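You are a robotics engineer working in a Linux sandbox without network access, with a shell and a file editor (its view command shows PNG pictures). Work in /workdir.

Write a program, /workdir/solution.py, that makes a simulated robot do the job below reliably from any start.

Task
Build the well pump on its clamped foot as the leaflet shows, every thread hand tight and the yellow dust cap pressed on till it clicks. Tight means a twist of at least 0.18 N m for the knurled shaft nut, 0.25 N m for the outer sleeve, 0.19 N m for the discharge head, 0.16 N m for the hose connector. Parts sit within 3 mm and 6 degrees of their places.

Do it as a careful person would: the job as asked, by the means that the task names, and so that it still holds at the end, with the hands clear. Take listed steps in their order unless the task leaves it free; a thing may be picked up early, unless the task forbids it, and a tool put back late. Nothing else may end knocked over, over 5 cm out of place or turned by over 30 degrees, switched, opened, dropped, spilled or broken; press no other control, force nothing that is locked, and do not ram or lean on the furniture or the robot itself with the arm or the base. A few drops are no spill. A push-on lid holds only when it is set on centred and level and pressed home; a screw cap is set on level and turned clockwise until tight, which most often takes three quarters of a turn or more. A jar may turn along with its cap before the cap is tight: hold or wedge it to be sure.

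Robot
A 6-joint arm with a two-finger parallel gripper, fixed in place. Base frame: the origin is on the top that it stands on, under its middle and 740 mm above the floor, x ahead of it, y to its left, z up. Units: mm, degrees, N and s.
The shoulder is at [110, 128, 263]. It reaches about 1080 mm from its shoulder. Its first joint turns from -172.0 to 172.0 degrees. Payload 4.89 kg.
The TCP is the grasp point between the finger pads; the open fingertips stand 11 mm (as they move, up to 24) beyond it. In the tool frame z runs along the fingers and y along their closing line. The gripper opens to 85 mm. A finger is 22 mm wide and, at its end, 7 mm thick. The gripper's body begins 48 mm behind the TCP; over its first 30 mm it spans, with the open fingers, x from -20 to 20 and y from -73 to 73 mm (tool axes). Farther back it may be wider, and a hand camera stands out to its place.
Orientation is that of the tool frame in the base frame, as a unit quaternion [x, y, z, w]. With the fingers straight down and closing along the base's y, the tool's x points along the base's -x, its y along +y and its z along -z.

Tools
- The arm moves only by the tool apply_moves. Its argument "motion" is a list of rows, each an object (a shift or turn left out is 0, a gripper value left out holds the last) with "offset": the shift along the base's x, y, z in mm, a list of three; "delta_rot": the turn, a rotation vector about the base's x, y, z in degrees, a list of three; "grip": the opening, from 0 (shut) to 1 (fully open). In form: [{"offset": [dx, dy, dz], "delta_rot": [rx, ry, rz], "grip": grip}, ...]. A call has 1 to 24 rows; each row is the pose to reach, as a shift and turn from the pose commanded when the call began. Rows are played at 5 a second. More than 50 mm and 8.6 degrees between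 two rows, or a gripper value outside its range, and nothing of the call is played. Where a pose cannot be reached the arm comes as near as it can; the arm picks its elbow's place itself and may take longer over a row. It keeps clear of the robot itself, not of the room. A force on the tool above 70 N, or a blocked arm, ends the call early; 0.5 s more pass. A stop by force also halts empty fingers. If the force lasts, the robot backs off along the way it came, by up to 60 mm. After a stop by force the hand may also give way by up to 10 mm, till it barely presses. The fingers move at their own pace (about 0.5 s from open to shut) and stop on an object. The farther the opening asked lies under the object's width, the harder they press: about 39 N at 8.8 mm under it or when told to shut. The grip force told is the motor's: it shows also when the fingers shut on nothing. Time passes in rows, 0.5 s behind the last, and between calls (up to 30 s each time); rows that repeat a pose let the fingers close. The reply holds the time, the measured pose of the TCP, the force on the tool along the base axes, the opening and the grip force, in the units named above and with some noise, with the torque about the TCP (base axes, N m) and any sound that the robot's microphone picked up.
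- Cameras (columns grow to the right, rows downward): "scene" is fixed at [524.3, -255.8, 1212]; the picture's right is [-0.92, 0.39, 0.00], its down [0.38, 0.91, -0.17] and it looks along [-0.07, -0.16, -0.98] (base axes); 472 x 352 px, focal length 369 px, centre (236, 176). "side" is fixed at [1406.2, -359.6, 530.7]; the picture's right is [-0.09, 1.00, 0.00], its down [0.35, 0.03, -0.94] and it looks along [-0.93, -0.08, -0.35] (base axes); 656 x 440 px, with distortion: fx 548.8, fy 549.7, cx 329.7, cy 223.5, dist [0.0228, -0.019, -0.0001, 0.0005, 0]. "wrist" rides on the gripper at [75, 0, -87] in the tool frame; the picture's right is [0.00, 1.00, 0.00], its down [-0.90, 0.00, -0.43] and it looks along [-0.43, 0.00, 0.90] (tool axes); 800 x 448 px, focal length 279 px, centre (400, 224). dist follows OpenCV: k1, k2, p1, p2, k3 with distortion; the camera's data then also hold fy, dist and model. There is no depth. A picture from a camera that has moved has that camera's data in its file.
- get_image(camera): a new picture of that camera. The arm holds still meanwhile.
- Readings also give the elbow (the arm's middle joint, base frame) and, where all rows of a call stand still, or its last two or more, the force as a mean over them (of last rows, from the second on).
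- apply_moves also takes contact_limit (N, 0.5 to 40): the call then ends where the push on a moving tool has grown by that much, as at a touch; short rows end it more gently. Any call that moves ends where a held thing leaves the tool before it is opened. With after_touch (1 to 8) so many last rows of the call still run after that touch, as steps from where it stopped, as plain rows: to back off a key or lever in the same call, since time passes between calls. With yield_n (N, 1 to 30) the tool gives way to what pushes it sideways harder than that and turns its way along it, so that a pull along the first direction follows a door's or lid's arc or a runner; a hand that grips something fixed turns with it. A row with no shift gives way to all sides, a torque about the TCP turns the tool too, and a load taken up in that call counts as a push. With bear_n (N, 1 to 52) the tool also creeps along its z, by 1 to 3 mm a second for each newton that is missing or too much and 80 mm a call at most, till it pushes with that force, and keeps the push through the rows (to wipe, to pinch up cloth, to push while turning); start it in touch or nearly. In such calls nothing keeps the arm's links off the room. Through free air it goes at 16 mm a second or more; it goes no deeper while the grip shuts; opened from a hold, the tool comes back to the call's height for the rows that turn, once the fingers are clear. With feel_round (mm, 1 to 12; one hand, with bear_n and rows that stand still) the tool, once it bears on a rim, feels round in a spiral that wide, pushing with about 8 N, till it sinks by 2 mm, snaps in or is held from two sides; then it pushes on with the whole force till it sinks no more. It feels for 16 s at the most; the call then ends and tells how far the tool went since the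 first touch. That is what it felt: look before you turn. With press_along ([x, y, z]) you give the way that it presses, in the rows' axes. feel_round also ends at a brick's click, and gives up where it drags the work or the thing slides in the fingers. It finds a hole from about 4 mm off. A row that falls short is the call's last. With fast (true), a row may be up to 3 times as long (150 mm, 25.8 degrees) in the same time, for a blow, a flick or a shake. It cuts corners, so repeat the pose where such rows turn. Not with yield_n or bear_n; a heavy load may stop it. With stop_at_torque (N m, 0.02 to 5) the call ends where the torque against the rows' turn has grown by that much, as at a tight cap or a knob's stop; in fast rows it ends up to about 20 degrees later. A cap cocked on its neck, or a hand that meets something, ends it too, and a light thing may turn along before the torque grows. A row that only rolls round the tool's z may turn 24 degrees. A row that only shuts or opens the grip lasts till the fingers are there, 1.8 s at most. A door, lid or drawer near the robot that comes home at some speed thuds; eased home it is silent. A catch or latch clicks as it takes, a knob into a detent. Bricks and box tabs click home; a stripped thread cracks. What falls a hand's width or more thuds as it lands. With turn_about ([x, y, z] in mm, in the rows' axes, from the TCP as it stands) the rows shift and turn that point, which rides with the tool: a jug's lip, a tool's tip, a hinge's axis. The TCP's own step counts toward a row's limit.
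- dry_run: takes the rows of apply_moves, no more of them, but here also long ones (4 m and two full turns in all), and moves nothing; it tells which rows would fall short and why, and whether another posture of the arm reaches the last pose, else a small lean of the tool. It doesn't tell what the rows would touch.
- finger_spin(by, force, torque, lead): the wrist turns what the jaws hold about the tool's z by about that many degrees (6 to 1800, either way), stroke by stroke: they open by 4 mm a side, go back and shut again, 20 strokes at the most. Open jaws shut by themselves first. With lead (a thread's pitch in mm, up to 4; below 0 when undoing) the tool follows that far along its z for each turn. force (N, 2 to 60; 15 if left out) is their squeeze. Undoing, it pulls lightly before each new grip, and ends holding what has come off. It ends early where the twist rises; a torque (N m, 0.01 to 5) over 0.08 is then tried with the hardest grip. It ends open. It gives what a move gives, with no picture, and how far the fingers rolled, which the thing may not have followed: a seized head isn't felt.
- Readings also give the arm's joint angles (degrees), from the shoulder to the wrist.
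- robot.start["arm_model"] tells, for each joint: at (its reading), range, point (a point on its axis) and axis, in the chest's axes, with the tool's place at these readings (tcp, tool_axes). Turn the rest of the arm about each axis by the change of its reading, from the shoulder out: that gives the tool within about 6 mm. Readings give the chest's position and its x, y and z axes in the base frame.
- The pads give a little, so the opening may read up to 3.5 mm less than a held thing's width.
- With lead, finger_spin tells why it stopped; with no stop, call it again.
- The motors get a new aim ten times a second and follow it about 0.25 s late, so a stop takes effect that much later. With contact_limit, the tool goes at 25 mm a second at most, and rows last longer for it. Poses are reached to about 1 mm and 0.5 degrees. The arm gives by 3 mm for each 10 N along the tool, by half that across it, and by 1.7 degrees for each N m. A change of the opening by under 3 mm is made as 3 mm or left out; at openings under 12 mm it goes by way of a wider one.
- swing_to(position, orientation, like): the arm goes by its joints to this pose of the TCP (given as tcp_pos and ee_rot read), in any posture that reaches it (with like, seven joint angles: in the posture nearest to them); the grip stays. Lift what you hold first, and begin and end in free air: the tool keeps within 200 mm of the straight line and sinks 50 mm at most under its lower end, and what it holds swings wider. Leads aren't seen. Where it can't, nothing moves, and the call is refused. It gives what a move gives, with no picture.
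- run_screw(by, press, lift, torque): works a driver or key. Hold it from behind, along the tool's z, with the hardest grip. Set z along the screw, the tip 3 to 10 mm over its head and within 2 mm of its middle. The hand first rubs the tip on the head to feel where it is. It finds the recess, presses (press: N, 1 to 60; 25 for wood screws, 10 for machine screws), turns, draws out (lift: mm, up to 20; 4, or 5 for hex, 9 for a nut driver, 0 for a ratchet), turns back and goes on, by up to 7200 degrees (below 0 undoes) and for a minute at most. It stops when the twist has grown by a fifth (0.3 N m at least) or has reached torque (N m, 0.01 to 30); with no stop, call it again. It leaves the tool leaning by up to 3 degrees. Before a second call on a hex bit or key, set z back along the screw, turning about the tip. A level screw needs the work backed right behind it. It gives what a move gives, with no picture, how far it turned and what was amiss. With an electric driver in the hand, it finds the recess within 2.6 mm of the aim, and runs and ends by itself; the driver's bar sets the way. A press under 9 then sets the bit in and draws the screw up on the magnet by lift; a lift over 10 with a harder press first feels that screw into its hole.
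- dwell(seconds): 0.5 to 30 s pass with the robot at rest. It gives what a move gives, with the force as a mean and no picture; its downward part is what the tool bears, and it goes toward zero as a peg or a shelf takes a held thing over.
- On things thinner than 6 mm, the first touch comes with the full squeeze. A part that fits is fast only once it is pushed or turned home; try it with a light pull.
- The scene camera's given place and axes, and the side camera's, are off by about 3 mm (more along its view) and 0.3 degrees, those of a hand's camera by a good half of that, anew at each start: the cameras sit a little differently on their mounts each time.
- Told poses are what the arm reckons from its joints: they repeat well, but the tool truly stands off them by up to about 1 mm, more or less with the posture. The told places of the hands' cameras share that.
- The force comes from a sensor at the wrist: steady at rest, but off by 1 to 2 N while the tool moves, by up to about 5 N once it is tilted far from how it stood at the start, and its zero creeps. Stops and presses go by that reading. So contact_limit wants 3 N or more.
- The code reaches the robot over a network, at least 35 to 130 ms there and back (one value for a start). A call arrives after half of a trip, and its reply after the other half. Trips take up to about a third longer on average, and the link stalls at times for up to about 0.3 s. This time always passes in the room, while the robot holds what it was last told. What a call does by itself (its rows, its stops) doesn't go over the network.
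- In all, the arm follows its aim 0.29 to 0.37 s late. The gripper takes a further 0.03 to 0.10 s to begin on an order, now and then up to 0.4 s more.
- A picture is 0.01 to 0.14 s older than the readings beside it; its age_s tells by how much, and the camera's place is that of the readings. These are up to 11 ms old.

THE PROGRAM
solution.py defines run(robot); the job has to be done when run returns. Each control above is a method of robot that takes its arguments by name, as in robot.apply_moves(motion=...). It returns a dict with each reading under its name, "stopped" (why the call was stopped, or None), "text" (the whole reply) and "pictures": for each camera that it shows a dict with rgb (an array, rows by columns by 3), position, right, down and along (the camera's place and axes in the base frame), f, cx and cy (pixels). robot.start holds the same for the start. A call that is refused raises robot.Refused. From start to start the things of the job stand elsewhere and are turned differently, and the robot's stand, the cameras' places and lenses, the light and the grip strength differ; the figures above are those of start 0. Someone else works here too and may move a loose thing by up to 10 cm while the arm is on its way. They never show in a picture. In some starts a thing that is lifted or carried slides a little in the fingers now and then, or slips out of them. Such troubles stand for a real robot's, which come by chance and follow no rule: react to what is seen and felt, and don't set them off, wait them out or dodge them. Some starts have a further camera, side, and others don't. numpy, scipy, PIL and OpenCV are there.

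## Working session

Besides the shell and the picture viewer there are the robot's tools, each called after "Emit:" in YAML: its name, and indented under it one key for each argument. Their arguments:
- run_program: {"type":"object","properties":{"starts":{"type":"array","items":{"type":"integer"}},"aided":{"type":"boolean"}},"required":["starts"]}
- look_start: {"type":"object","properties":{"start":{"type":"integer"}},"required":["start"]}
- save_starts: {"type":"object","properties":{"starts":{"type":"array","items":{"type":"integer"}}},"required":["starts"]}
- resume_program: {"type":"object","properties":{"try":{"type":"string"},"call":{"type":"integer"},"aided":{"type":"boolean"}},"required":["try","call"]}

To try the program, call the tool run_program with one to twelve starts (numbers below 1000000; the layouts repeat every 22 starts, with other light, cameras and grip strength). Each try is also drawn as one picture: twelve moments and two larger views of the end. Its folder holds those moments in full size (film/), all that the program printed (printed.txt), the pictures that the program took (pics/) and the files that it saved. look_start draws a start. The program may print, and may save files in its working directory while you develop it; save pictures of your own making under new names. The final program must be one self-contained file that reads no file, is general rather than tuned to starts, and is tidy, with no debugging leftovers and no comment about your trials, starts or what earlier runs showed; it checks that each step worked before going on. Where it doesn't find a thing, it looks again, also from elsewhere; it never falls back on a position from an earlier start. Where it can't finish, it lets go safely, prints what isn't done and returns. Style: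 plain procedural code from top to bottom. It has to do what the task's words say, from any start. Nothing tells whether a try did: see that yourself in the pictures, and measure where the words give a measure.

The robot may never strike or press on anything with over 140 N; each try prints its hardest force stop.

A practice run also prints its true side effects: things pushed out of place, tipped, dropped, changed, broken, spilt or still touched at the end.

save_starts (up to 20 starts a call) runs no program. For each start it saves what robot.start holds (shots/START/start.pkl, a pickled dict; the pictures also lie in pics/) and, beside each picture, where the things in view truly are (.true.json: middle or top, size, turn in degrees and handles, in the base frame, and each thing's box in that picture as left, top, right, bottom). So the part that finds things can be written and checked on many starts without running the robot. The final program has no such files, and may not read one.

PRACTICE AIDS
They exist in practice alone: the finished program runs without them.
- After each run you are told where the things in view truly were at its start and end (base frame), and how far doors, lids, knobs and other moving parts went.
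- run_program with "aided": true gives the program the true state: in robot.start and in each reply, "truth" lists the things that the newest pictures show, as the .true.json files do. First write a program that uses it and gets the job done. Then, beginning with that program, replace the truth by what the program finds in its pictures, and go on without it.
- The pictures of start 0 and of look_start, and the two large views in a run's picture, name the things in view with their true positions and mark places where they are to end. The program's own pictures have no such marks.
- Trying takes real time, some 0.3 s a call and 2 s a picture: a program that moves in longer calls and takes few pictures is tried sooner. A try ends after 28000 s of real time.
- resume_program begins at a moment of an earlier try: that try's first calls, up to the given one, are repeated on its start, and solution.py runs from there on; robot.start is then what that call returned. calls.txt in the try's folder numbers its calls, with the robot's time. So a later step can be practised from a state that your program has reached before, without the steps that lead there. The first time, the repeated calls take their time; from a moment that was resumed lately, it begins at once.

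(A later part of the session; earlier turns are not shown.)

View /workdir/tmp/scene_1.png

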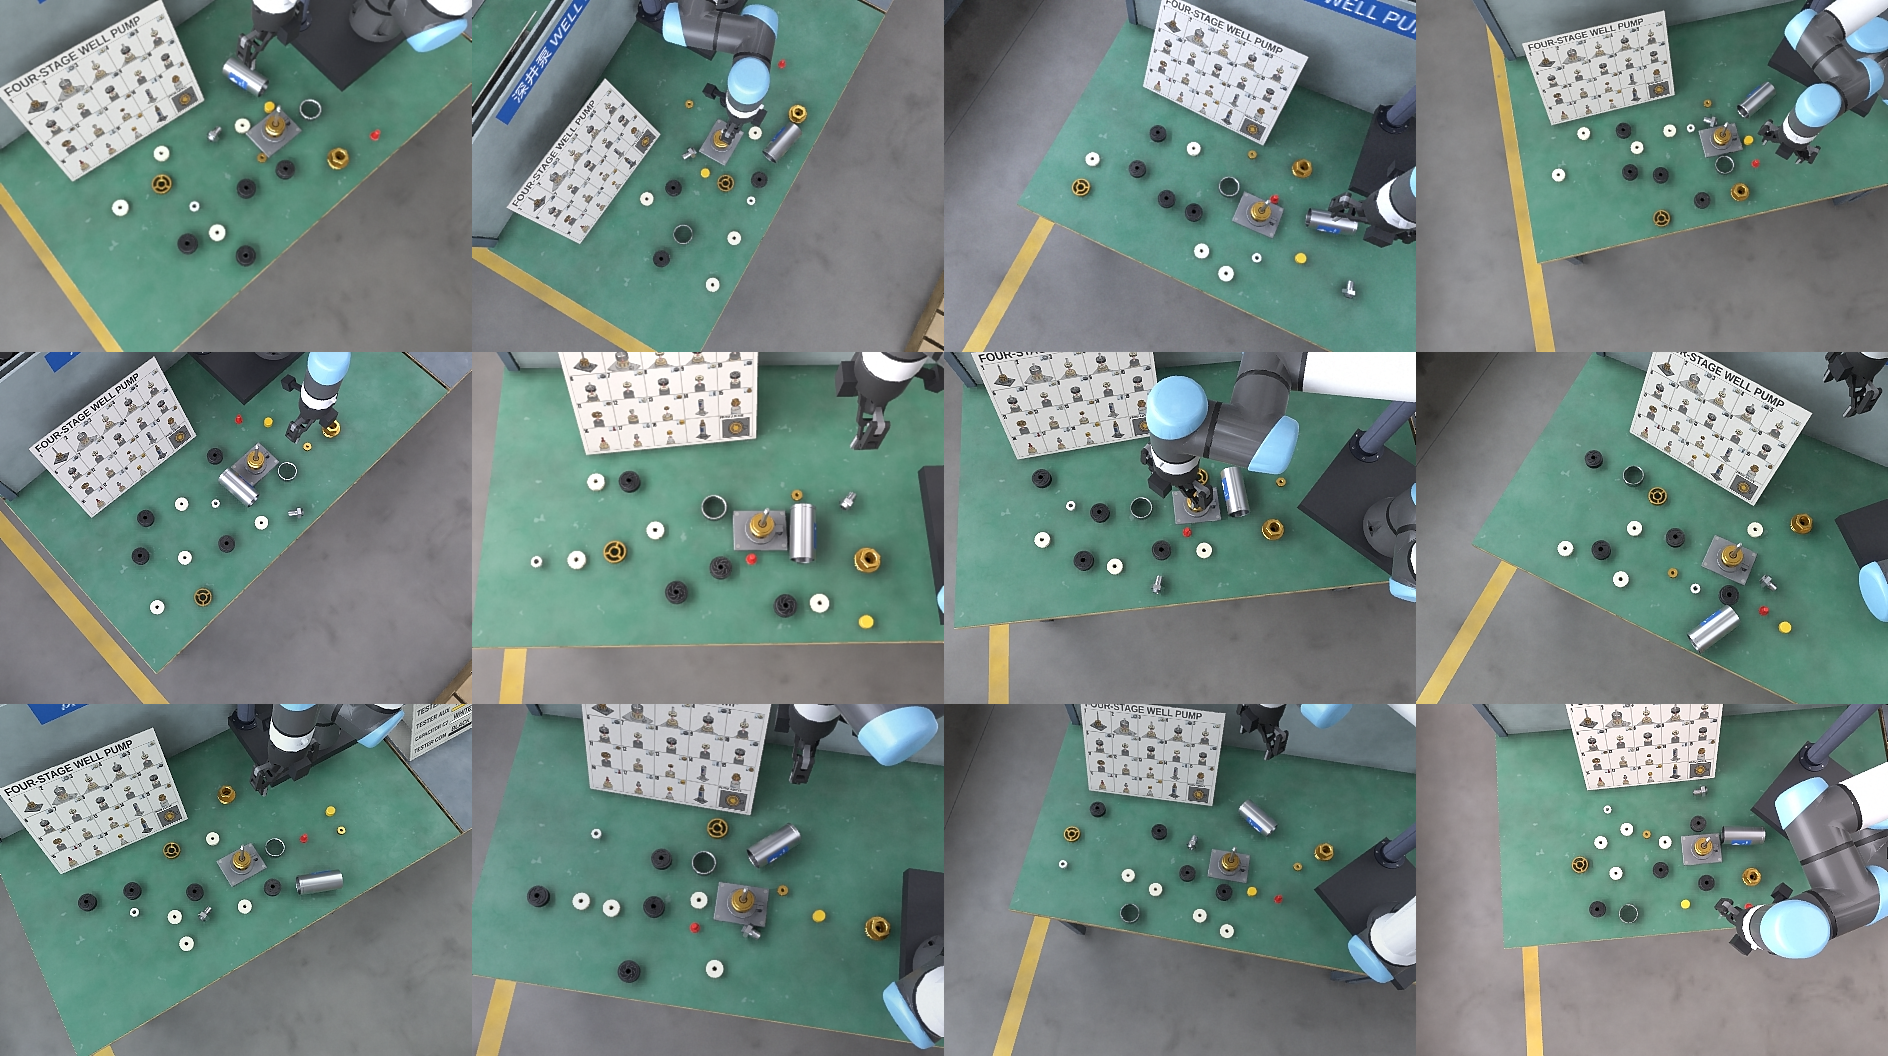

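```bash
cd /workdir; cat > tb.py <<'E'
import json,pickle,numpy as np,cv2,glob,os
from scipy.spatial.transform import Rotation as Rot
def loadpic(path):
    p=json.load(open(path[:-4]+'.json'))
    for k in ('position','right','down','along'): p[k]=np.array(p[k],float)
    p['rgb']=cv2.imread(path)[:,:,::-1].copy()
    return p
def start(i): return pickle.load(open(f'/workdir/shots/{i}/start.pkl','rb'))
def truth(i):
    th={}
    for c in ('scene','side','wrist'):
        try: t=json.load(open(f'/workdir/shots/{i}/pics/000_{c}.true.json'))['things']
        except Exception as e: continue
        for x in t: th[(x['name'],tuple(x['centre']))]=x
    return list(th.values())
def ray(p,u,v):
    x=(u-p['cx'])/p['f']; y=(v-p['cy'])/p.get('fy',p['f'])
    d=p['right']*x+p['down']*y+p['along']
    return d/np.linalg.norm(d)
def onz(p,u,v,z):
    d=ray(p,u,v); return p['position']+d*(z-p['position'][2])/d[2]
def proj(p,X):
    d=np.asarray(X,float)-p['position']; z=d@p['along']
    return np.stack([p['cx']+p['f']*(d@p['right'])/z,p['cy']+p.get('fy',p['f'])*(d@p['down'])/z],-1)
def tri(obs):
    A=np.zeros((3,3));b=np.zeros(3)
    for p,u,v in obs:
        d=ray(p,u,v);M=np.eye(3)-np.outer(d,d);A+=M;b+=M@p['position']
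    return np.linalg.solve(A,b)
def save(name,rgb): cv2.imwrite('/workdir/tmp/'+name+'.png',np.ascontiguousarray(rgb[:,:,::-1]))
def tile(ims,cols):
    h=max(i.shape[0] for i in ims);w=max(i.shape[1] for i in ims)
    rows=(len(ims)+cols-1)//cols
    m=np.zeros((rows*h,cols*w,3),np.uint8)
    for k,i in enumerate(ims): m[k//cols*h:k//cols*h+i.shape[0],k%cols*w:k%cols*w+i.shape[1]]=i
    return m
E
python3 - <<'E'
from tb import *
s=start(3);P=s['pictures']
save('a',tile([cv2.resize(P['scene']['rgb'],None,fx=2,fy=2),cv2.resize(P['side']['rgb'],None,fx=1.6,fy=1.6)],2))
E
```

```text
(no output)
```

View /workdir/tmp/a.png

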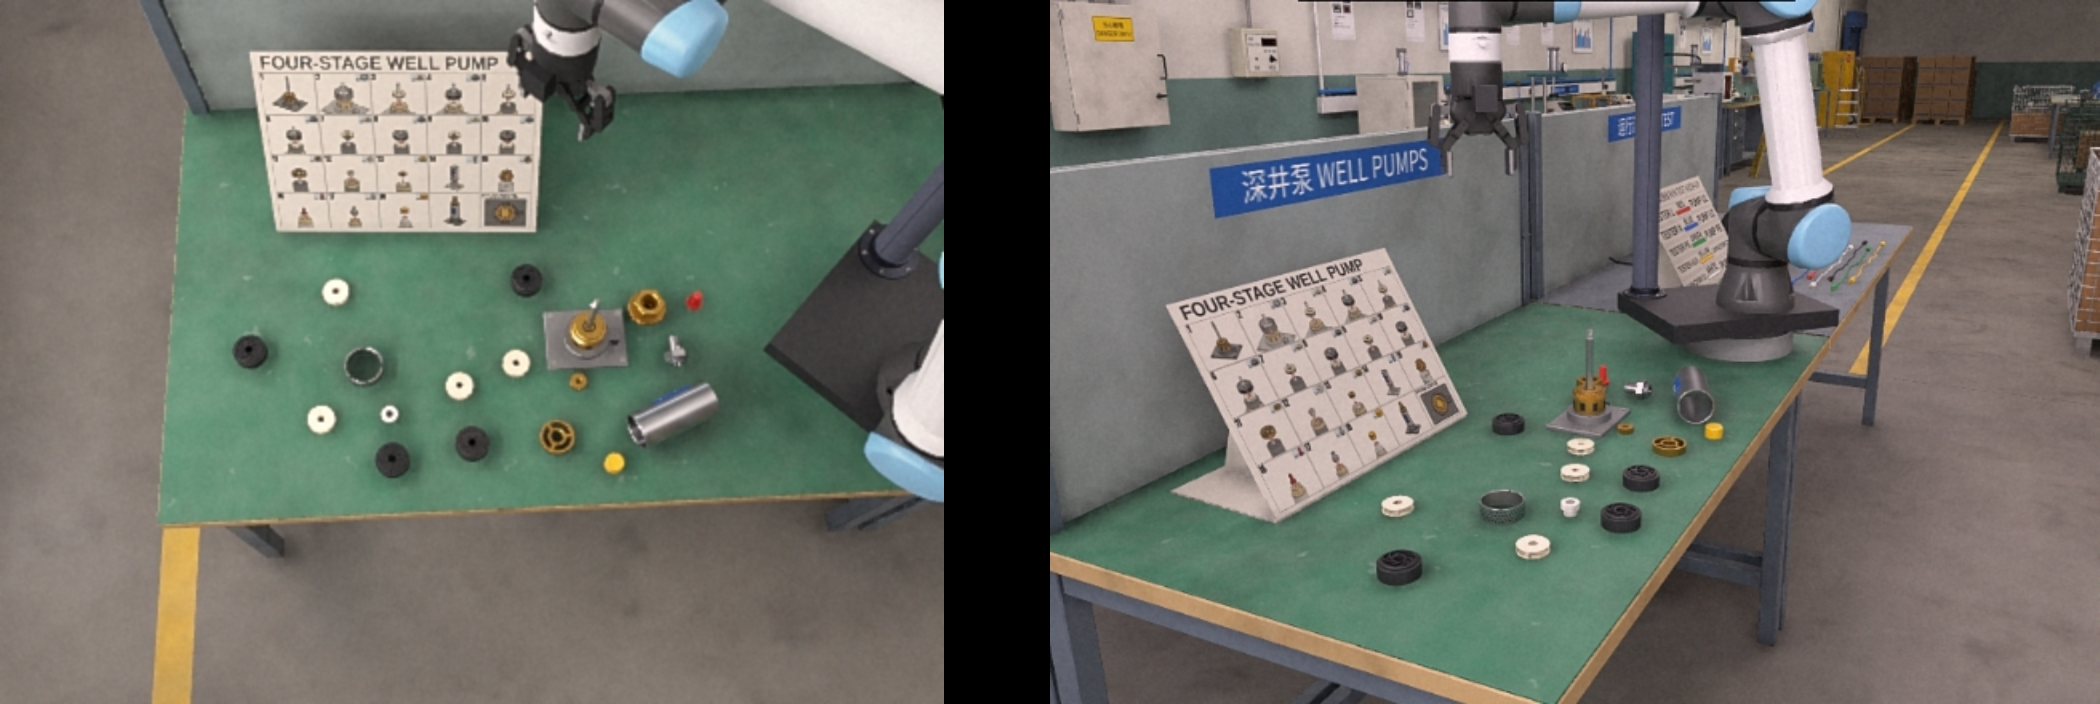

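```bash
cd /workdir; python3 - <<'E'
from tb import *
np.set_printoptions(precision=1,suppress=True)
s=start(3);P=s['pictures']
def T(a,b): return tri([(P['scene'],a[0]/2,a[1]/2),(P['side'],(b[0]-1050)/1.6,b[1]/1.6)])
print('leaf TL',T((250,52),(1167,303)))
print('leaf BL',T((277,231),(1275,520)))
print('leaf BR',T((536,232),(1467,414)))
print('leaf TR',T((543,53),(1385,248)))
print('plate corner',T((765,349),(1670,322)))
print('plate corner2',T((875,221),(1620,293)))
print('post',T((886,250),(1647,291)))
print('shaft top',T((595,301),(1590,330)))
print('foot',T((586,331),(1589,382)))
print('table corner',T((160,523),(1560,702)))
print('table back corner',onz(P['scene'],187/2,110/2,0),onz(P['scene'],940/2,85/2,0),onz(P['scene'],900/2,492/2,0))
print('wall top',onz(P['side'],0,170/1.6,450),onz(P['side'],400/1.6,124/1.6,450))
for t in truth(3): print(t['name'],t['centre'],t['yaw'])
print(s['arm_model'])
E
```

```text
leaf TL [  372.5 -1024.7   269.6]
leaf BL [ 481.3 -926.     5.6]
leaf BR [ 199.6 -612.5    6.6]
leaf TR [  93.3 -713.8  269.3]
plate corner [ 160.3 -222.8  113.4]
plate corner2 [-116.5 -215.3  105.7]
post [ -78.9 -174.   115.6]
shaft top [ 291.1 -433.7  157.1]
foot [ 299.3 -433.1   71.9]
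table corner [ 925.5 -703.1   -0.7]
table back corner [  425.3 -1209.6     0. ] [-491.1 -288.3   -0. ] [155.4  62.5   0. ]
wall top [  496.9 -1110.8   450. ] [ -78.4 -559.4  450. ]
strainer ring [556.0, -651.0, 11.0] 57.0
stage impeller [479.0, -524.0, 5.0] 86.0
diffuser bowl [534.0, -447.0, 10.0] -149.0
stage impeller [658.0, -642.0, 5.0] 24.0
diffuser bowl [279.0, -564.0, 10.0] 179.0
stage impeller [393.0, -484.0, 5.0] 24.0
diffuser bowl [632.0, -518.0, 10.0] -176.0
stage impeller [495.0, -774.0, 5.0] -70.0
diffuser bowl [656.0, -800.0, 10.0] -162.0
bearing spider [440.0, -361.0, 6.0] -71.0
shaft bush [585.0, -569.0, 9.0] -117.0
valve poppet [127.0, -344.0, 17.0] -20.0
knurled shaft nut [352.0, -394.0, 5.0] 55.0
outer sleeve [304.0, -254.0, 30.0] 158.0
discharge head [187.0, -392.0, 18.0] -48.0
hose connector [216.0, -314.0, 16.0] -44.0
{'at': [-86.62, 14.0, 0.0, 80.69, 94.73, 89.97, -86.61], 'range': [[-170.0, 170.0], [-95.0, 112.0], [0.0, 0.0], [2.0, 164.0], [-66.0, 273.0], [-170.0, 170.0], [-175.0, 175.0]], 'point': [[60.0, 0.0, 0.0], [197.8, 8.1, 0.0], [197.8, 8.1, 0.0], [73.1, -102.2, 412.4], [96.1, -492.2, 380.3], [222.9, -484.7, 380.3], [228.8, -584.6, 280.4]], 'axis': [[0.0, 0.0, 1.0], [0.9983, 0.059, 0.0], [0.0, 0.0, 0.0], [0.9983, 0.059, 0.0], [-0.9983, -0.059, 0.0], [-0.059, 0.9983, -0.0006], [0.0006, -0.0006, -1.0]], 'slides': [False, False, False, False, False, False, False], 'tcp': [228.9, -584.7, 138.3], 'tool_axes': [[-1.0, 0.0002, -0.0006], [0.0002, 1.0, -0.0006], [0.0006, -0.0006, -1.0]]}
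```

```bash
cd /workdir; mkdir -p ex; cat > ex/base.py <<'E'
import numpy as np, pickle
from scipy.spatial.transform import Rotation as Rot
np.set_printoptions(precision=2,suppress=True,linewidth=200)
S={}
DOWN=Rot.from_quat([0,1,0,0])
def note(r):
    S['r']=r; S['p']=np.array(r['tcp_pos'],float); S['R']=Rot.from_quat(r['ee_rot']); return r
def down(yaw): return Rot.from_euler('z',yaw,degrees=True)*DOWN
def go(p=None,R=None,grip=None,step=45,verbose=False,**kw):
    p=S['p'] if p is None else np.array(p,float); R=S['R'] if R is None else R
    while True:
        d=p-S['p']; rv=(R*S['R'].inv()).as_rotvec(degrees=True)
        n=int(max(1,np.ceil(np.linalg.norm(d)/step),np.ceil(np.linalg.norm(rv)/8)))
        rows=[dict(offset=list(d*k/n),delta_rot=list(rv*k/n)) for k in range(1,min(n,24)+1)]
        if grip is not None:
            for r in rows: r['grip']=grip
        r=note(S['robot'].apply_moves(motion=rows,**kw))
        if verbose or r['stopped']: print(r['text'])
        if n<=24 or r['stopped']: return r
def pic(cam='wrist'):
    r=S['robot'].get_image(camera=cam); return r
def campose(pos,along,dn):
    along=np.array(along,float);along/=np.linalg.norm(along); dn=np.array(dn,float); dn-=along*(dn@along); dn/=np.linalg.norm(dn)
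    z=0.9029*along-0.43*dn; x=-0.43*along-0.9029*dn; y=np.cross(z,x)
    R=Rot.from_matrix(np.stack([x,y,z],1))
    return np.array(pos)-R.apply([75,0,-87]),R
E
cat ex/base.py > solution.py; cat >> solution.py <<'E'
def run(robot):
    S['robot']=robot; note(robot.start)
    TL=np.array([372.5,-1024.7,269.6]);BL=np.array([481.3,-926,5.6]);BR=np.array([199.6,-612.5,6.6])
    u=BR-BL; v=TL-BL; n=np.cross(u,v); n/=np.linalg.norm(n)
    if n[2]<0:n=-n
    print(n)
    r=go([330,-560,400],verbose=True)
    print(r.keys(), r['pictures'].keys())
    for a,b in ((.25,.75),(.75,.75),(.75,.35),(.25,.35)):
        c=BL+a*u+b*v
        p,R=campose(c+n*165,-n,v)
        print(p,R.as_quat())
        d=robot.dry_run(motion=[dict(offset=list(p-S['p']),delta_rot=list((R*S['R'].inv()).as_rotvec(degrees=True)))]); print(d)
        r=robot.swing_to(position=list(p),orientation=list(R.as_quat())); note(r); print(r['text'])
        r=pic(); print(r['text']); print(r.keys())
E
```

```text
(no output)
```

Emit:
run_program:
  starts: [3]
  aided: true

```text
start 3: the program ran to its end; ended at 11 s after 13 calls; force stops 0; side effects: none; picture: runs/004_start3/film.png
truly, at the start (base frame, mm): strainer ring middle [556.0, -651.0, 11.0], turned 57.0 degrees; stage impeller middle [479.0, -524.0, 5.0], turned 86.0 degrees; diffuser bowl middle [534.0, -447.0, 10.0], turned -149.0 degrees; stage impeller middle [658.0, -642.0, 5.0], turned 24.0 degrees; diffuser bowl middle [279.0, -564.0, 10.0], turned 179.0 degrees; stage impeller middle [393.0, -484.0, 5.0], turned 24.0 degrees; diffuser bowl middle [632.0, -518.0, 10.0], turned -176.0 degrees; stage impeller middle [495.0, -774.0, 5.0], turned -70.0 degrees; diffuser bowl middle [656.0, -800.0, 10.0], turned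 -162.0 degrees; bearing spider middle [440.0, -361.0, 6.0], turned -71.0 degrees; shaft bush middle [585.0, -569.0, 9.0], turned -117.0 degrees; valve poppet middle [127.0, -344.0, 17.0], turned -20.0 degrees; knurled shaft nut middle [352.0, -394.0, 5.0], turned 55.0 degrees; outer sleeve middle [304.0, -254.0, 30.0], turned 158.0 degrees; discharge head middle [187.0, -392.0, 18.0], turned -48.0 degrees; hose connector middle [216.0, -314.0, 16.0], turned -44.0 degrees
truly, at the end (base frame, mm): strainer ring middle [556.0, -651.0, 11.0], turned 57.0 degrees; stage impeller middle [479.0, -524.0, 5.0], turned 86.0 degrees; diffuser bowl middle [534.0, -447.0, 10.0], turned -149.0 degrees; stage impeller middle [658.0, -642.0, 5.0], turned 24.0 degrees; diffuser bowl middle [279.0, -564.0, 10.0], turned 179.0 degrees; stage impeller middle [393.0, -484.0, 5.0], turned 24.0 degrees; diffuser bowl middle [632.0, -518.0, 10.0], turned -176.0 degrees; stage impeller middle [495.0, -774.0, 5.0], turned -70.0 degrees; diffuser bowl middle [656.0, -800.0, 10.0], turned -162.0 degrees; bearing spider middle [440.0, -361.0, 6.0], turned -71.0 degrees; shaft bush middle [585.0, -569.0, 9.0], turned -117.0 degrees; valve poppet middle [127.0, -344.0, 17.0], turned -20.0 degrees; knurled shaft nut middle [352.0, -394.0, 5.0], turned 55.0 degrees; outer sleeve middle [304.0, -254.0, 30.0], turned 158.0 degrees; discharge head middle [187.0, -392.0, 18.0], turned -48.0 degrees; hose connector middle [216.0, -314.0, 16.0], turned -44.0 degrees
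], 'size': [40.0, 40.0, 10.0], 'yaw': 86.0, 'tilt': 0, 'foot_top_z': [0.0, 11.0]}, {'name': 'diffuser bowl', 'centre': [534.0, -447.0, 10.0], 'size': [51.0, 51.0, 20.0], 'yaw': -149.0, 'tilt': 0, 'foot_top_z': [0.0, 20.0]}, {'name': 'stage impeller', 'centre': [658.0, -642.0, 5.0], 'size': [40.0, 40.0, 10.0], 'yaw': 24.0, 'tilt': 0, 'foot_top_z': [0.0, 11.0]}, {'name': 'diffuser bowl', 'centre': [279.0, -564.0, 10.0], 'size': [51.0, 51.0, 20.0], 'yaw': 179.0, 'tilt': 0, 'foot_top_z': [0.0, 20.0]}, {'name': 'stage impeller', 'centre': [393.0, -484.0, 5.0], 'size': [40.0, 40.0, 10.0], 'yaw': 24.0, 'tilt': 0, 'foot_top_z': [0.0, 11.0]}, {'name': 'diffuser bowl', 'centre': [632.0, -518.0, 10.0], 'size': [51.0, 51.0, 20.0], 'yaw': -176.0, 'tilt': 0, 'foot_top_z': [0.0, 20.0]}, {'name': 'stage impeller', 'centre': [495.0, -774.0, 5.0], 'size': [40.0, 40.0, 10.0], 'yaw': -70.0, 'tilt': 0, 'foot_top_z': [0.0, 11.0]}, {'name': 'diffuser bowl', 'centre': [656.0, -800.0, 10.0], 'size': [51.0, 51.0, 20.0], 'yaw': -162.0, 'tilt': 0, 'foot_top_z': [0.0, 20.0]}, {'name': 'bearing spider', 'centre': [440.0, -361.0, 6.0], 'size': [51.0, 51.0, 12.0], 'yaw': -71.0, 'tilt': 0, 'foot_top_z': [0.0, 12.0]}, {'name': 'shaft bush', 'centre': [585.0, -569.0, 9.0], 'size': [24.0, 24.0, 18.0], 'yaw': -117.0, 'tilt': 0, 'foot_top_z': [0.0, 18.0]}, {'name': 'valve poppet', 'centre': [127.0, -344.0, 17.0], 'size': [24.0, 24.0, 33.0], 'yaw': -20.0, 'tilt': 0, 'foot_top_z': [0.0, 33.0]}, {'name': 'knurled shaft nut', 'centre': [352.0, -394.0, 5.0], 'size': [26.0, 26.0, 10.0], 'yaw': 55.0, 'tilt': 0, 'foot_top_z': [0.0, 10.0]}, {'name': 'outer sleeve', 'centre': [304.0, -254.0, 30.0], 'size': [60.0, 60.0, 124.0], 'yaw': 158.0, 'tilt': 90, 'foot_top_z': [-1.0, 60.0]}, {'name': 'discharge head', 'centre':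 [187.0, -392.0, 18.0], 'size': [58.0, 58.0, 35.0], 'yaw': -48.0, 'tilt': 0, 'foot_top_z': [0.0, 35.0]}, {'name': 'hose connector', 'centre': [216.0, -314.0, 16.0], 'size': [37.0, 32.0, 43.0], 'yaw': -44.0, 'tilt': 90, 'foot_top_z': [0.0, 32.0]}], 'pictures': {}}
t: 10.7
tcp_pos: [397.5, -860.2, 151.3]
ee_rot: [0.89, 0.34, -0.285, 0.107]
contact_force: [0.2, 0.7, 0.9]
ft_torque: [-0.06, -0.1, -0.02]
finger_gap: 85.3
finger_force: 0.1
joint angles: [-68.7, 69.0, 0.0, 34.4, 117.2, 122.9, 65.3]
elbow: [210.0, -366.9, 415.1]
chest position: [0.0, -0.2, 262.9]
chest axes: [[1.0, 0.0001, 0.0], [-0.0001, 1.0, 0.0], [0.0, 0.0, 1.0]]
taken
dict_keys(['stopped', 'text', 'taken', 'truth', 'pictures'])
```

```bash
cd /workdir; ls runs/004_start3 runs/004_start3/*/; cat runs/004_start3/calls.txt; cut -c1-330 runs/004_start3/printed.txt | head -70; python3 - <<'E'
from tb import *
fs=sorted(glob.glob('runs/004_start3/pics/*wrist.png'))
print(fs)
save('a',tile([loadpic(f)['rgb'][::-1,::-1] for f in fs[-4:]],2))
E
```

```text
runs/004_start3:
calls.txt
film
film.png
pics
printed.txt
solution.py

runs/004_start3/film/:
00_0s.png
01_0s.png
02_5s.png
03_5s.png
04_5s.png
05_5s.png
06_11s.png
07_11s.png
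08_11s.png
09_11s.png
10_11s.png
11_11s.png

runs/004_start3/pics/:
000_scene.json
000_scene.png
000_side.json
000_side.png
000_wrist.json
000_wrist.png
004_wrist.json
004_wrist.png
008_wrist.json
008_wrist.png
011_wrist.json
011_wrist.png
015_wrist.json
015_wrist.png
1 1.3 s apply_moves
2 1.3 s dry_run
3 4.9 s swing_to
4 5.0 s get_image
5 5.0 s dry_run
6 7.2 s swing_to
7 7.3 s get_image
8 7.3 s dry_run
9 8.6 s swing_to
10 8.6 s get_image
11 8.7 s dry_run
12 10.7 s swing_to
13 10.7 s get_image
[0.65 0.58 0.49]
t: 1.3
tcp_pos: [330.0, -559.7, 400.2]
ee_rot: [0.0, 1.0, 0.0, -0.001]
contact_force: [-0.1, 0.9, 0.3]
ft_torque: [-0.13, -0.03, -0.01]
finger_gap: 85.3
finger_force: 0.0
joint angles: [-76.6, 15.9, 0.0, 78.5, 94.3, 90.1, -76.6]
elbow: [94.0, -110.9, 671.9]
joints allow a turn about the tool's z of: [250.0, -90.0]
chest position: [0.0, -0.2, 262.9]
chest axes: [[1.0, 0.0001, 0.0], [-0.0001, 1.0, 0.0], [0.0, 0.0, 1.0]]
dict_keys(['stopped', 'text', 't', 'tcp_pos', 'ee_rot', 'contact_force', 'ft_torque', 'finger_gap', 'finger_force', 'joint angles', 'elbow', "joints allow a turn about the tool's z of", 'chest position', 'chest axes', 'truth', 'pictures']) dict_keys([])
[ 353.64 -899.94  256.69] [ 0.89  0.34 -0.28  0.11]
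{'stopped': None, 'text': 'every row is in reach', 'every row is in reach': '', 'truth': [{'name': 'strainer ring', 'centre': [556.0, -651.0, 11.0], 'size': [58.0, 58.0, 22.0], 'yaw': 57.0, 'tilt': 0, 'foot_top_z': [0.0, 22.0]}, {'name': 'stage impeller', 'centre': [479.0, -524.0, 5.0], 'size': [40.0, 40.0, 10.0], 'yaw': 86.0, '
t: 4.9
tcp_pos: [353.9, -899.7, 256.7]
ee_rot: [0.888, 0.343, -0.285, 0.109]
contact_force: [-0.2, 0.5, 1.2]
ft_torque: [0.0, -0.14, 0.0]
finger_gap: 85.3
finger_force: 0.1
joint angles: [-72.3, 70.7, 0.0, 16.1, 103.2, 122.0, 60.8]
elbow: [188.8, -380.0, 403.0]
chest position: [0.0, -0.2, 262.9]
chest axes: [[1.0, 0.0, 0.0], [0.0, 1.0, 0.0], [0.0, 0.0, 1.0]]
taken
dict_keys(['stopped', 'text', 'taken', 'truth', 'pictures'])
[ 212.79 -743.19  257.19] [ 0.89  0.34 -0.28  0.11]
{'stopped': None, 'text': 'every row is in reach', 'every row is in reach': '', 'truth': [{'name': 'strainer ring', 'centre': [556.0, -651.0, 11.0], 'size': [58.0, 58.0, 22.0], 'yaw': 57.0, 'tilt': 0, 'foot_top_z': [0.0, 22.0]}, {'name': 'stage impeller', 'centre': [479.0, -524.0, 5.0], 'size': [40.0, 40.0, 10.0], 'yaw': 86.0, '
t: 7.2
tcp_pos: [212.8, -742.9, 257.4]
ee_rot: [0.89, 0.34, -0.286, 0.109]
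contact_force: [0.3, -0.5, 0.3]
ft_torque: [0.08, -0.04, -0.08]
finger_gap: 85.3
finger_force: 0.1
joint angles: [-79.4, 35.7, 0.0, 83.1, 139.1, 119.8, 53.3]
elbow: [111.9, -242.0, 608.0]
chest position: [0.0, -0.1, 262.9]
chest axes: [[1.0, 0.0, 0.0], [0.0, 1.0, 0.0], [0.0, 0.0, 1.0]]
taken
dict_keys(['stopped', 'text', 'taken', 'truth', 'pictures'])
[ 256.31 -703.71  151.59] [ 0.89  0.34 -0.28  0.11]
{'stopped': None, 'text': 'every row is in reach', 'every row is in reach': '', 'truth': [{'name': 'strainer ring', 'centre': [556.0, -651.0, 11.0], 'size': [58.0, 58.0, 22.0], 'yaw': 57.0, 'tilt': 0, 'foot_top_z': [0.0, 22.0]}, {'name': 'stage impeller', 'centre': [479.0, -524.0, 5.0], 'size': [40.0, 40.0, 10.0], 'yaw': 86.0, '
t: 8.6
tcp_pos: [256.6, -703.5, 151.3]
ee_rot: [0.889, 0.34, -0.286, 0.108]
contact_force: [-0.4, 0.1, 1.3]
ft_torque: [0.08, -0.19, -0.01]
finger_gap: 85.3
finger_force: 0.2
joint angles: [-75.0, 41.6, 0.0, 90.7, 150.1, 121.4, 58.1]
elbow: [140.0, -271.0, 581.0]
chest position: [0.0, -0.2, 262.9]
chest axes: [[1.0, 0.0001, 0.0], [-0.0001, 1.0, 0.0], [0.0, 0.0, 1.0]]
taken
dict_keys(['stopped', 'text', 'taken', 'truth', 'pictures'])
[ 397.16 -860.46  151.09] [ 0.89  0.34 -0.28  0.11]
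{'stopped': None, 'text': 'every row is in reach', 'every row is in reach': '', 'truth': [{'name': 'strainer ring', 'centre': [556.0, -651.0, 11.0], 'size': [58.0, 58.0, 22.0], 'yaw': 57.0, 'tilt': 0, 'foot_top_z': [0.0, 22.0]}, {'name': 'stage impeller', 'centre': [479.0, -524.0, 5.0], 'size': [40.0, 40.0, 10.0], 'yaw': 86.0, '
t: 10.7
tcp_pos: [397.5, -860.2, 151.3]
ee_rot: [0.89, 0.34, -0.285, 0.107]
contact_force: [0.2, 0.7, 0.9]
ft_torque: [-0.06, -0.1, -0.02]
finger_gap: 85.3
finger_force: 0.1
joint angles: [-68.7, 69.0, 0.0, 34.4, 117.2, 122.9, 65.3]
elbow: [210.0, -366.9, 415.1]
['runs/004_start3/pics/000_wrist.png', 'runs/004_start3/pics/004_wrist.png', 'runs/004_start3/pics/008_wrist.png', 'runs/004_start3/pics/011_wrist.png', 'runs/004_start3/pics/015_wrist.png']
```

View /workdir/tmp/a.png

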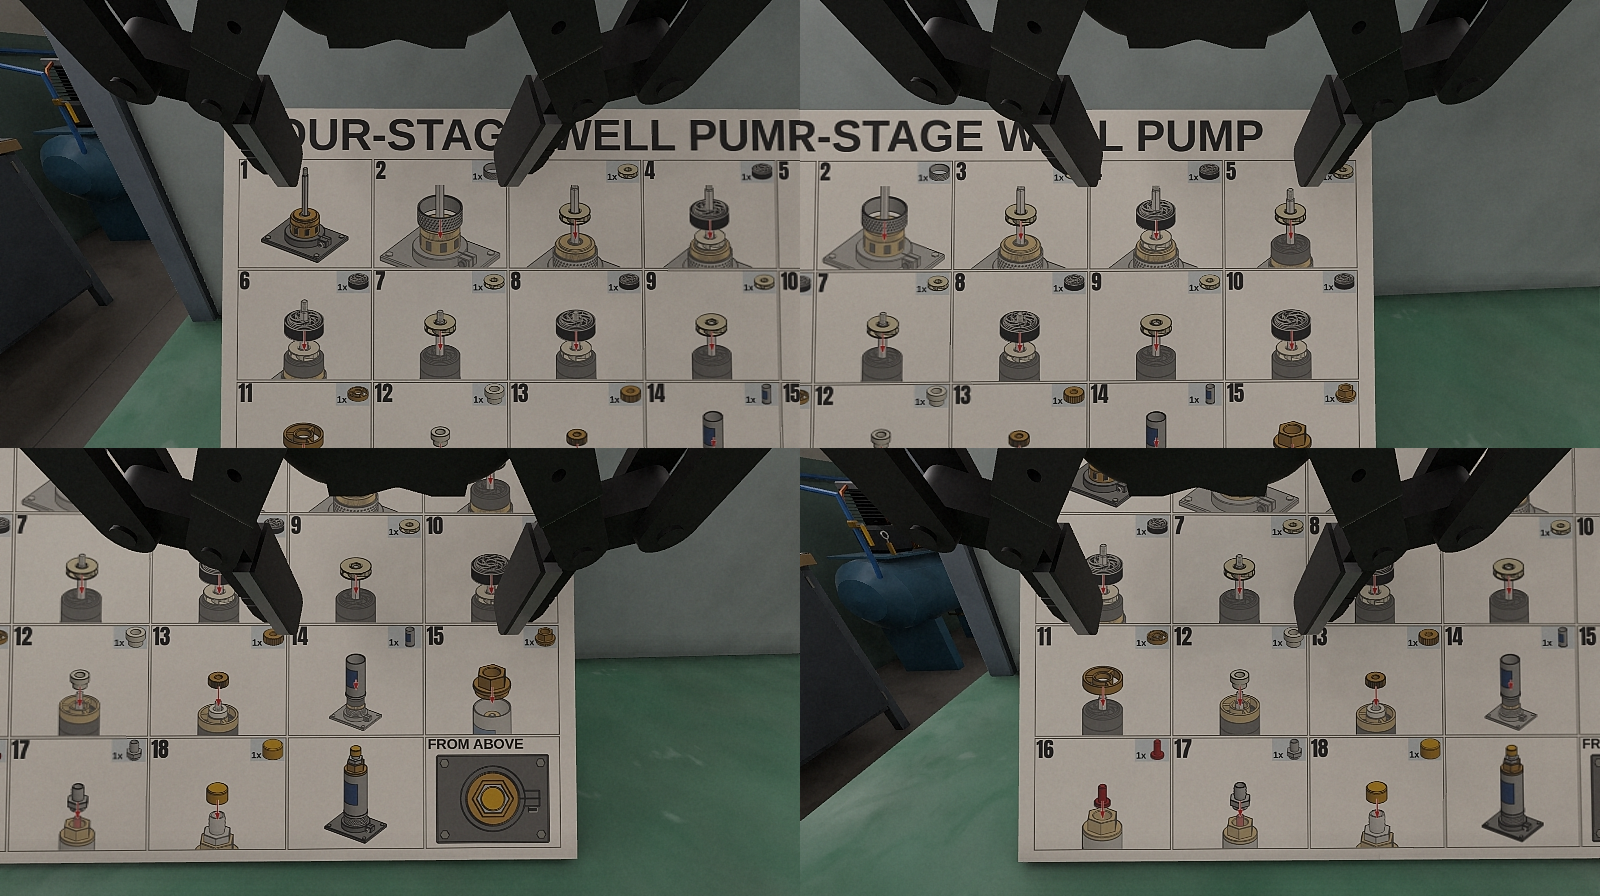

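```bash
cd /workdir; python3 - <<'E'
from tb import *
fs=sorted(glob.glob('runs/004_start3/pics/*wrist.png'))
ims=[loadpic(f)['rgb'][::-1,::-1] for f in fs[-4:]]
def z(i,x0,y0,w=138,h=112): return cv2.resize(np.clip(ims[i][y0:y0+h,x0:x0+w]*1.5,0,255).astype(np.uint8),None,fx=3.5,fy=3.5,interpolation=cv2.INTER_CUBIC)
save('a',tile([z(0,236,158),z(0,372,158),z(0,508,158),z(0,642,158),z(3,234,177),z(3,370,177),z(3,506,177),z(2,287,177),z(2,424,177),z(3,234,289),z(3,370,289),z(3,506,289),z(2,287,289),z(2,424,289),z(1,285,270),z(1,421,270)],4))
E
cat ex/base.py > solution.py; cat >> solution.py <<'E'
def run(robot):
    S['robot']=robot; note(robot.start)
    T={}
    for t in robot.start['truth']: T.setdefault(t['name'],t)
    go([330,-560,400])
    def view(c,az,el,dist):
        a=np.radians(az);e=np.radians(el)
        al=np.array([np.cos(a)*np.cos(e),np.sin(a)*np.cos(e),-np.sin(e)])
        p,R=campose(np.array(c)-al*dist,al,[np.cos(a)*np.sin(e),np.sin(a)*np.sin(e),np.cos(e)])
        return p,R
    # straight down views, camera above the part
    for n in ('strainer ring','stage impeller','diffuser bowl','bearing spider','shaft bush','knurled shaft nut','discharge head','valve poppet','hose connector','outer sleeve'):
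        c=np.array(T[n]['centre']);top=T[n]['foot_top_z'][1]
        R=down(-60)
        p=c*[1,1,0]+[0,0,top+20]+R.apply([-15,0,0])
        go([S['p'][0],S['p'][1],230]); go([p[0],p[1],230],R); go(p); pic()
    go([S['p'][0],S['p'][1],260])
    c=np.array([295,-433,0])
    for z,dx in ((200,0),(180,-15),(150,60),(100,60)):
        R=down(-60)
        go([c[0],c[1],z]+R.apply([dx,0,0]),R); pic()
    go([S['p'][0],S['p'][1],260])
E
```

```text
(no output)
```

View /workdir/tmp/a.png

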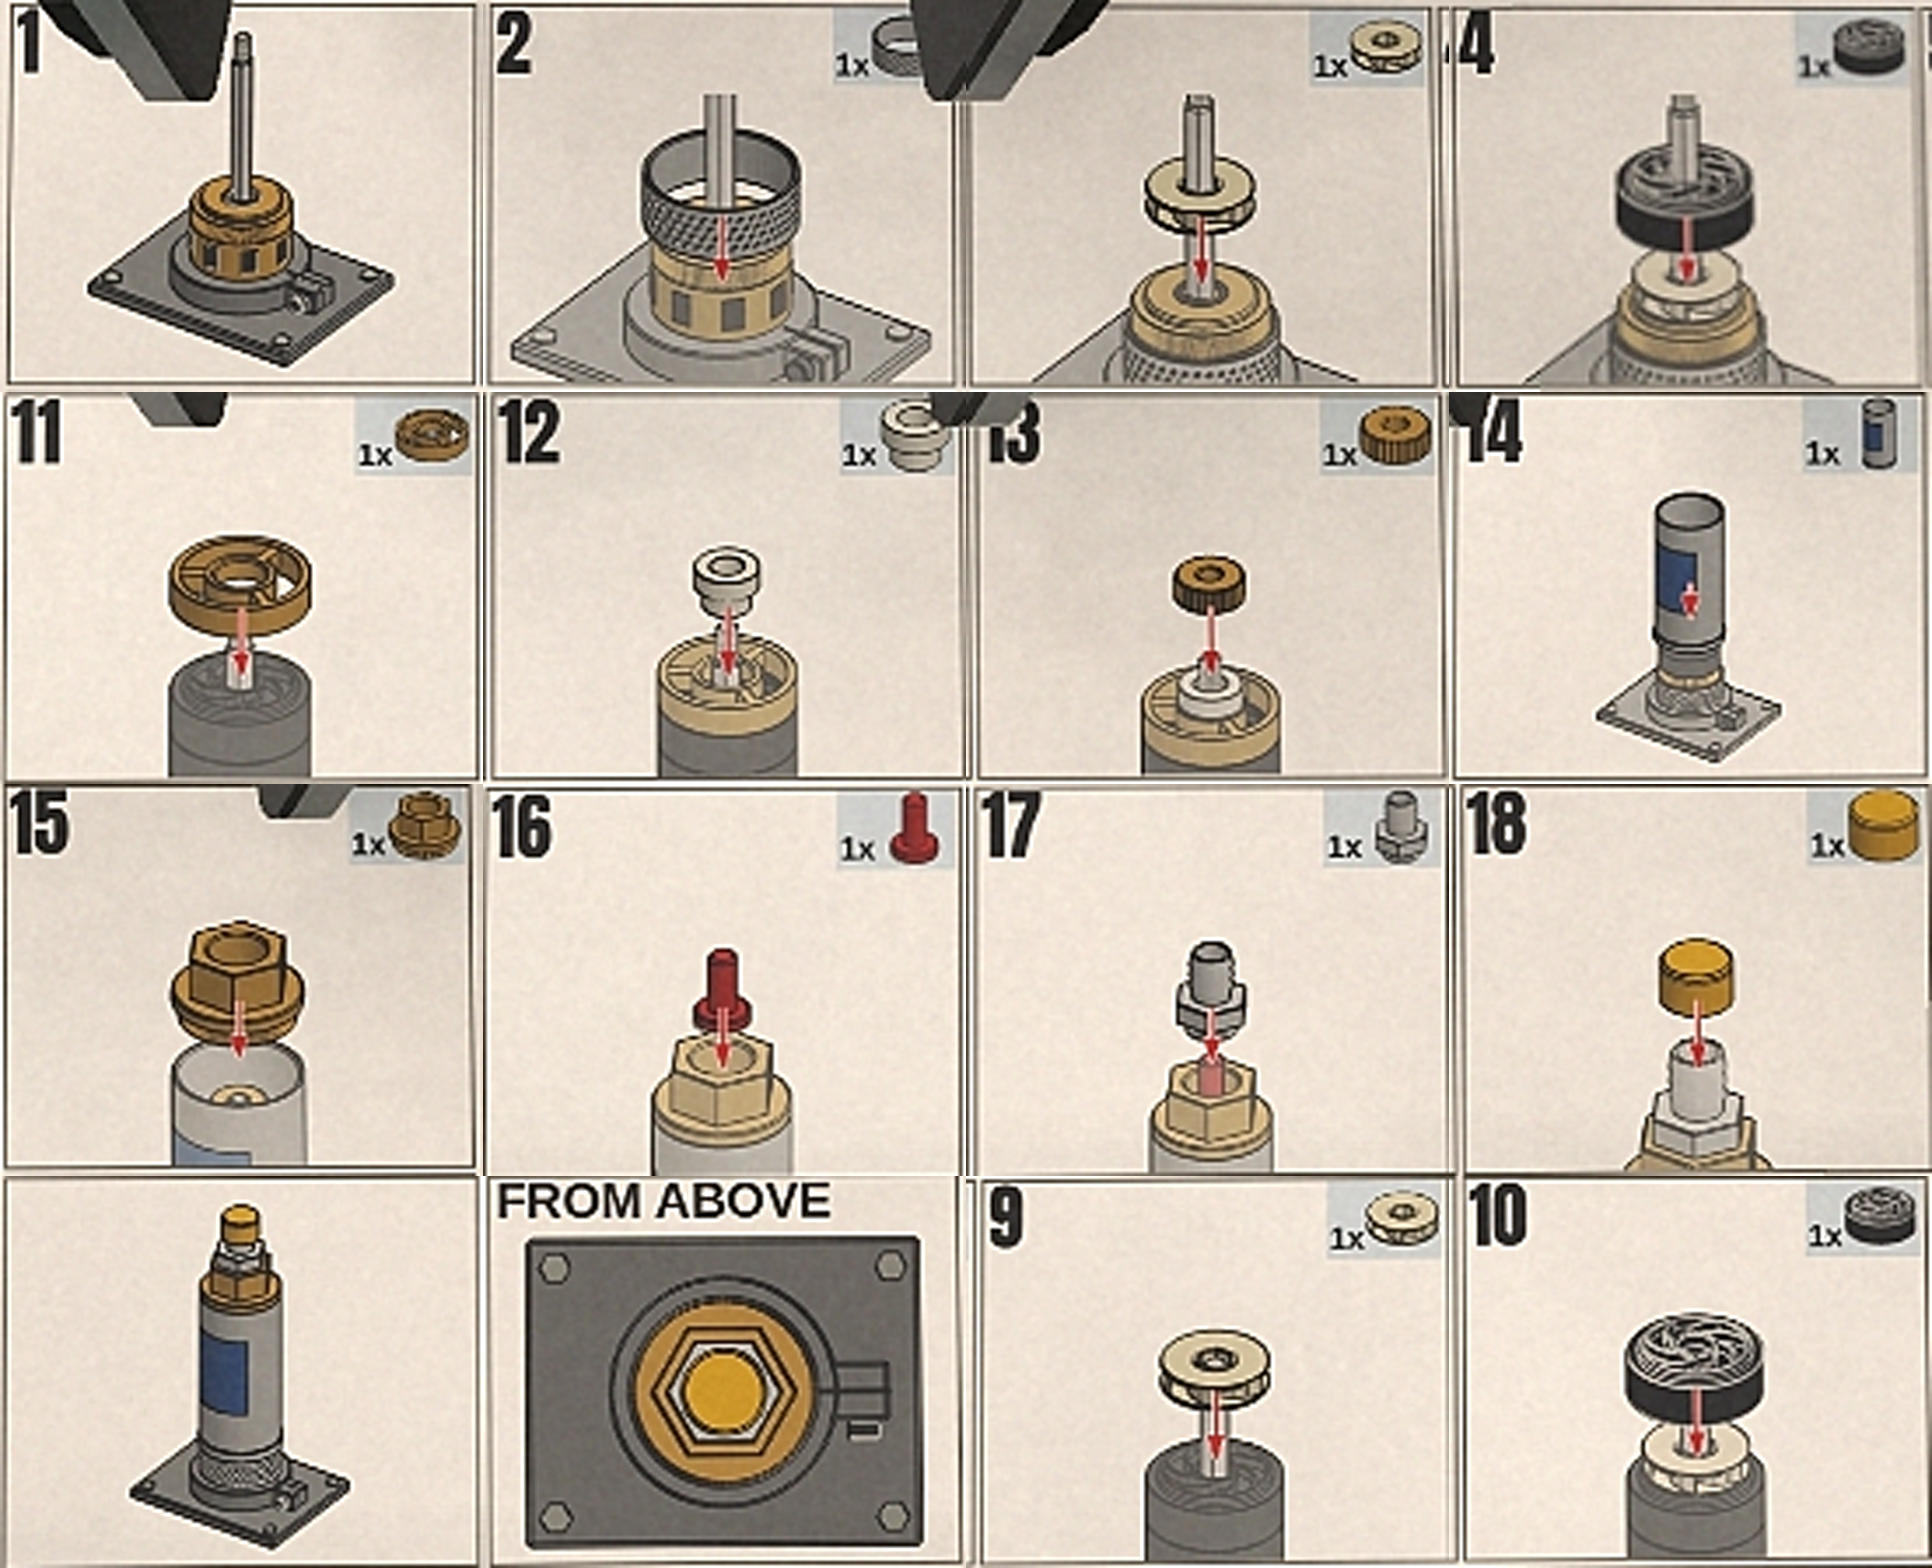

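Emit:
run_program:
  starts: [3]
  aided: true

```text
start 3: the program ran to its end; ended at 57 s after 51 calls; force stops 1, the hardest at 70 N; side effects: none; picture: runs/005_start3/film.png
truly, at the start (base frame, mm): strainer ring middle [556.0, -651.0, 11.0], turned 57.0 degrees; stage impeller middle [479.0, -524.0, 5.0], turned 86.0 degrees; diffuser bowl middle [534.0, -447.0, 10.0], turned -149.0 degrees; stage impeller middle [658.0, -642.0, 5.0], turned 24.0 degrees; diffuser bowl middle [279.0, -564.0, 10.0], turned 179.0 degrees; stage impeller middle [393.0, -484.0, 5.0], turned 24.0 degrees; diffuser bowl middle [632.0, -518.0, 10.0], turned -176.0 degrees; stage impeller middle [495.0, -774.0, 5.0], turned -70.0 degrees; diffuser bowl middle [656.0, -800.0, 10.0], turned -162.0 degrees; bearing spider middle [440.0, -361.0, 6.0], turned -71.0 degrees; shaft bush middle [585.0, -569.0, 9.0], turned -117.0 degrees; valve poppet middle [127.0, -344.0, 17.0], turned -20.0 degrees; knurled shaft nut middle [352.0, -394.0, 5.0], turned 55.0 degrees; outer sleeve middle [304.0, -254.0, 30.0], turned 158.0 degrees; discharge head middle [187.0, -392.0, 18.0], turned -48.0 degrees; hose connector middle [216.0, -314.0, 16.0], turned -44.0 degrees
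truly, at the end (base frame, mm): strainer ring middle [556.0, -651.0, 11.0], turned 57.0 degrees; stage impeller middle [479.0, -524.0, 5.0], turned 86.0 degrees; diffuser bowl middle [534.0, -447.0, 10.0], turned -149.0 degrees; stage impeller middle [658.0, -642.0, 5.0], turned 24.0 degrees; diffuser bowl middle [279.0, -564.0, 10.0], turned 179.0 degrees; stage impeller middle [393.0, -484.0, 5.0], turned 24.0 degrees; diffuser bowl middle [632.0, -518.0, 10.0], turned -176.0 degrees; stage impeller middle [495.0, -774.0, 5.0], turned -70.0 degrees; diffuser bowl middle [656.0, -800.0, 10.0], turned -162.0 degrees; bearing spider middle [415.0, -411.0, 6.0], turned -88.0 degrees; shaft bush middle [585.0, -569.0, 9.0], turned -117.0 degrees; valve poppet middle [127.0, -344.0, 17.0], turned -20.0 degrees; knurled shaft nut middle [352.0, -394.0, 5.0], turned 55.0 degrees; outer sleeve middle [304.0, -254.0, 30.0], turned 158.0 degrees; discharge head middle [187.0, -392.0, 18.0], turned -48.0 degrees; hose connector middle [216.0, -314.0, 16.0], turned -44.0 degrees
t: 31.8
tcp_pos: [359.3, -407.4, 117.8]
ee_rot: [0.498, 0.867, 0.001, -0.007]
contact_force: [0.2, 0.5, 0.4]
ft_torque: [-0.08, 0.03, -0.02]
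finger_gap: 85.3
finger_force: 0.1
joint angles: [-68.9, 19.5, 0.0, 121.1, 139.9, 90.4, -9.1]
elbow: [118.0, -130.1, 664.0]
joints allow a turn about the tool's z of: [180.0, -160.0]
chest position: [0.0, -0.2, 262.9]
chest axes: [[1.0, 0.0, 0.0], [0.0, 1.0, 0.0], [0.0, 0.0, 1.0]]
stops so far: 1, the hardest at 70 N
stopped in row 5: the force on the tool passed its limit at 70 N (the readings are from after the stop); the commanded pose is now the measured one
```

```bash
cd /workdir; python3 - <<'E'
from tb import *
fs=sorted(glob.glob('runs/005_start3/pics/*wrist.png'))[1:]
print(fs)
ims=[loadpic(f)['rgb'] for f in fs]
save('a',tile([cv2.resize(np.clip(i[100:340,280:520]*1.4,0,255).astype(np.uint8),None,fx=2,fy=2,interpolation=cv2.INTER_CUBIC) for i in ims[:9]+[ims[10],ims[11]]],4))
save('b',tile([np.clip(i*1.4,0,255).astype(np.uint8) for i in ims[8:]],2))
E
```

```text
['runs/005_start3/pics/006_wrist.png', 'runs/005_start3/pics/011_wrist.png', 'runs/005_start3/pics/015_wrist.png', 'runs/005_start3/pics/020_wrist.png', 'runs/005_start3/pics/025_wrist.png', 'runs/005_start3/pics/030_wrist.png', 'runs/005_start3/pics/035_wrist.png', 'runs/005_start3/pics/039_wrist.png', 'runs/005_start3/pics/044_wrist.png', 'runs/005_start3/pics/049_wrist.png', 'runs/005_start3/pics/052_wrist.png', 'runs/005_start3/pics/055_wrist.png', 'runs/005_start3/pics/057_wrist.png', 'runs/005_start3/pics/059_wrist.png']
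```

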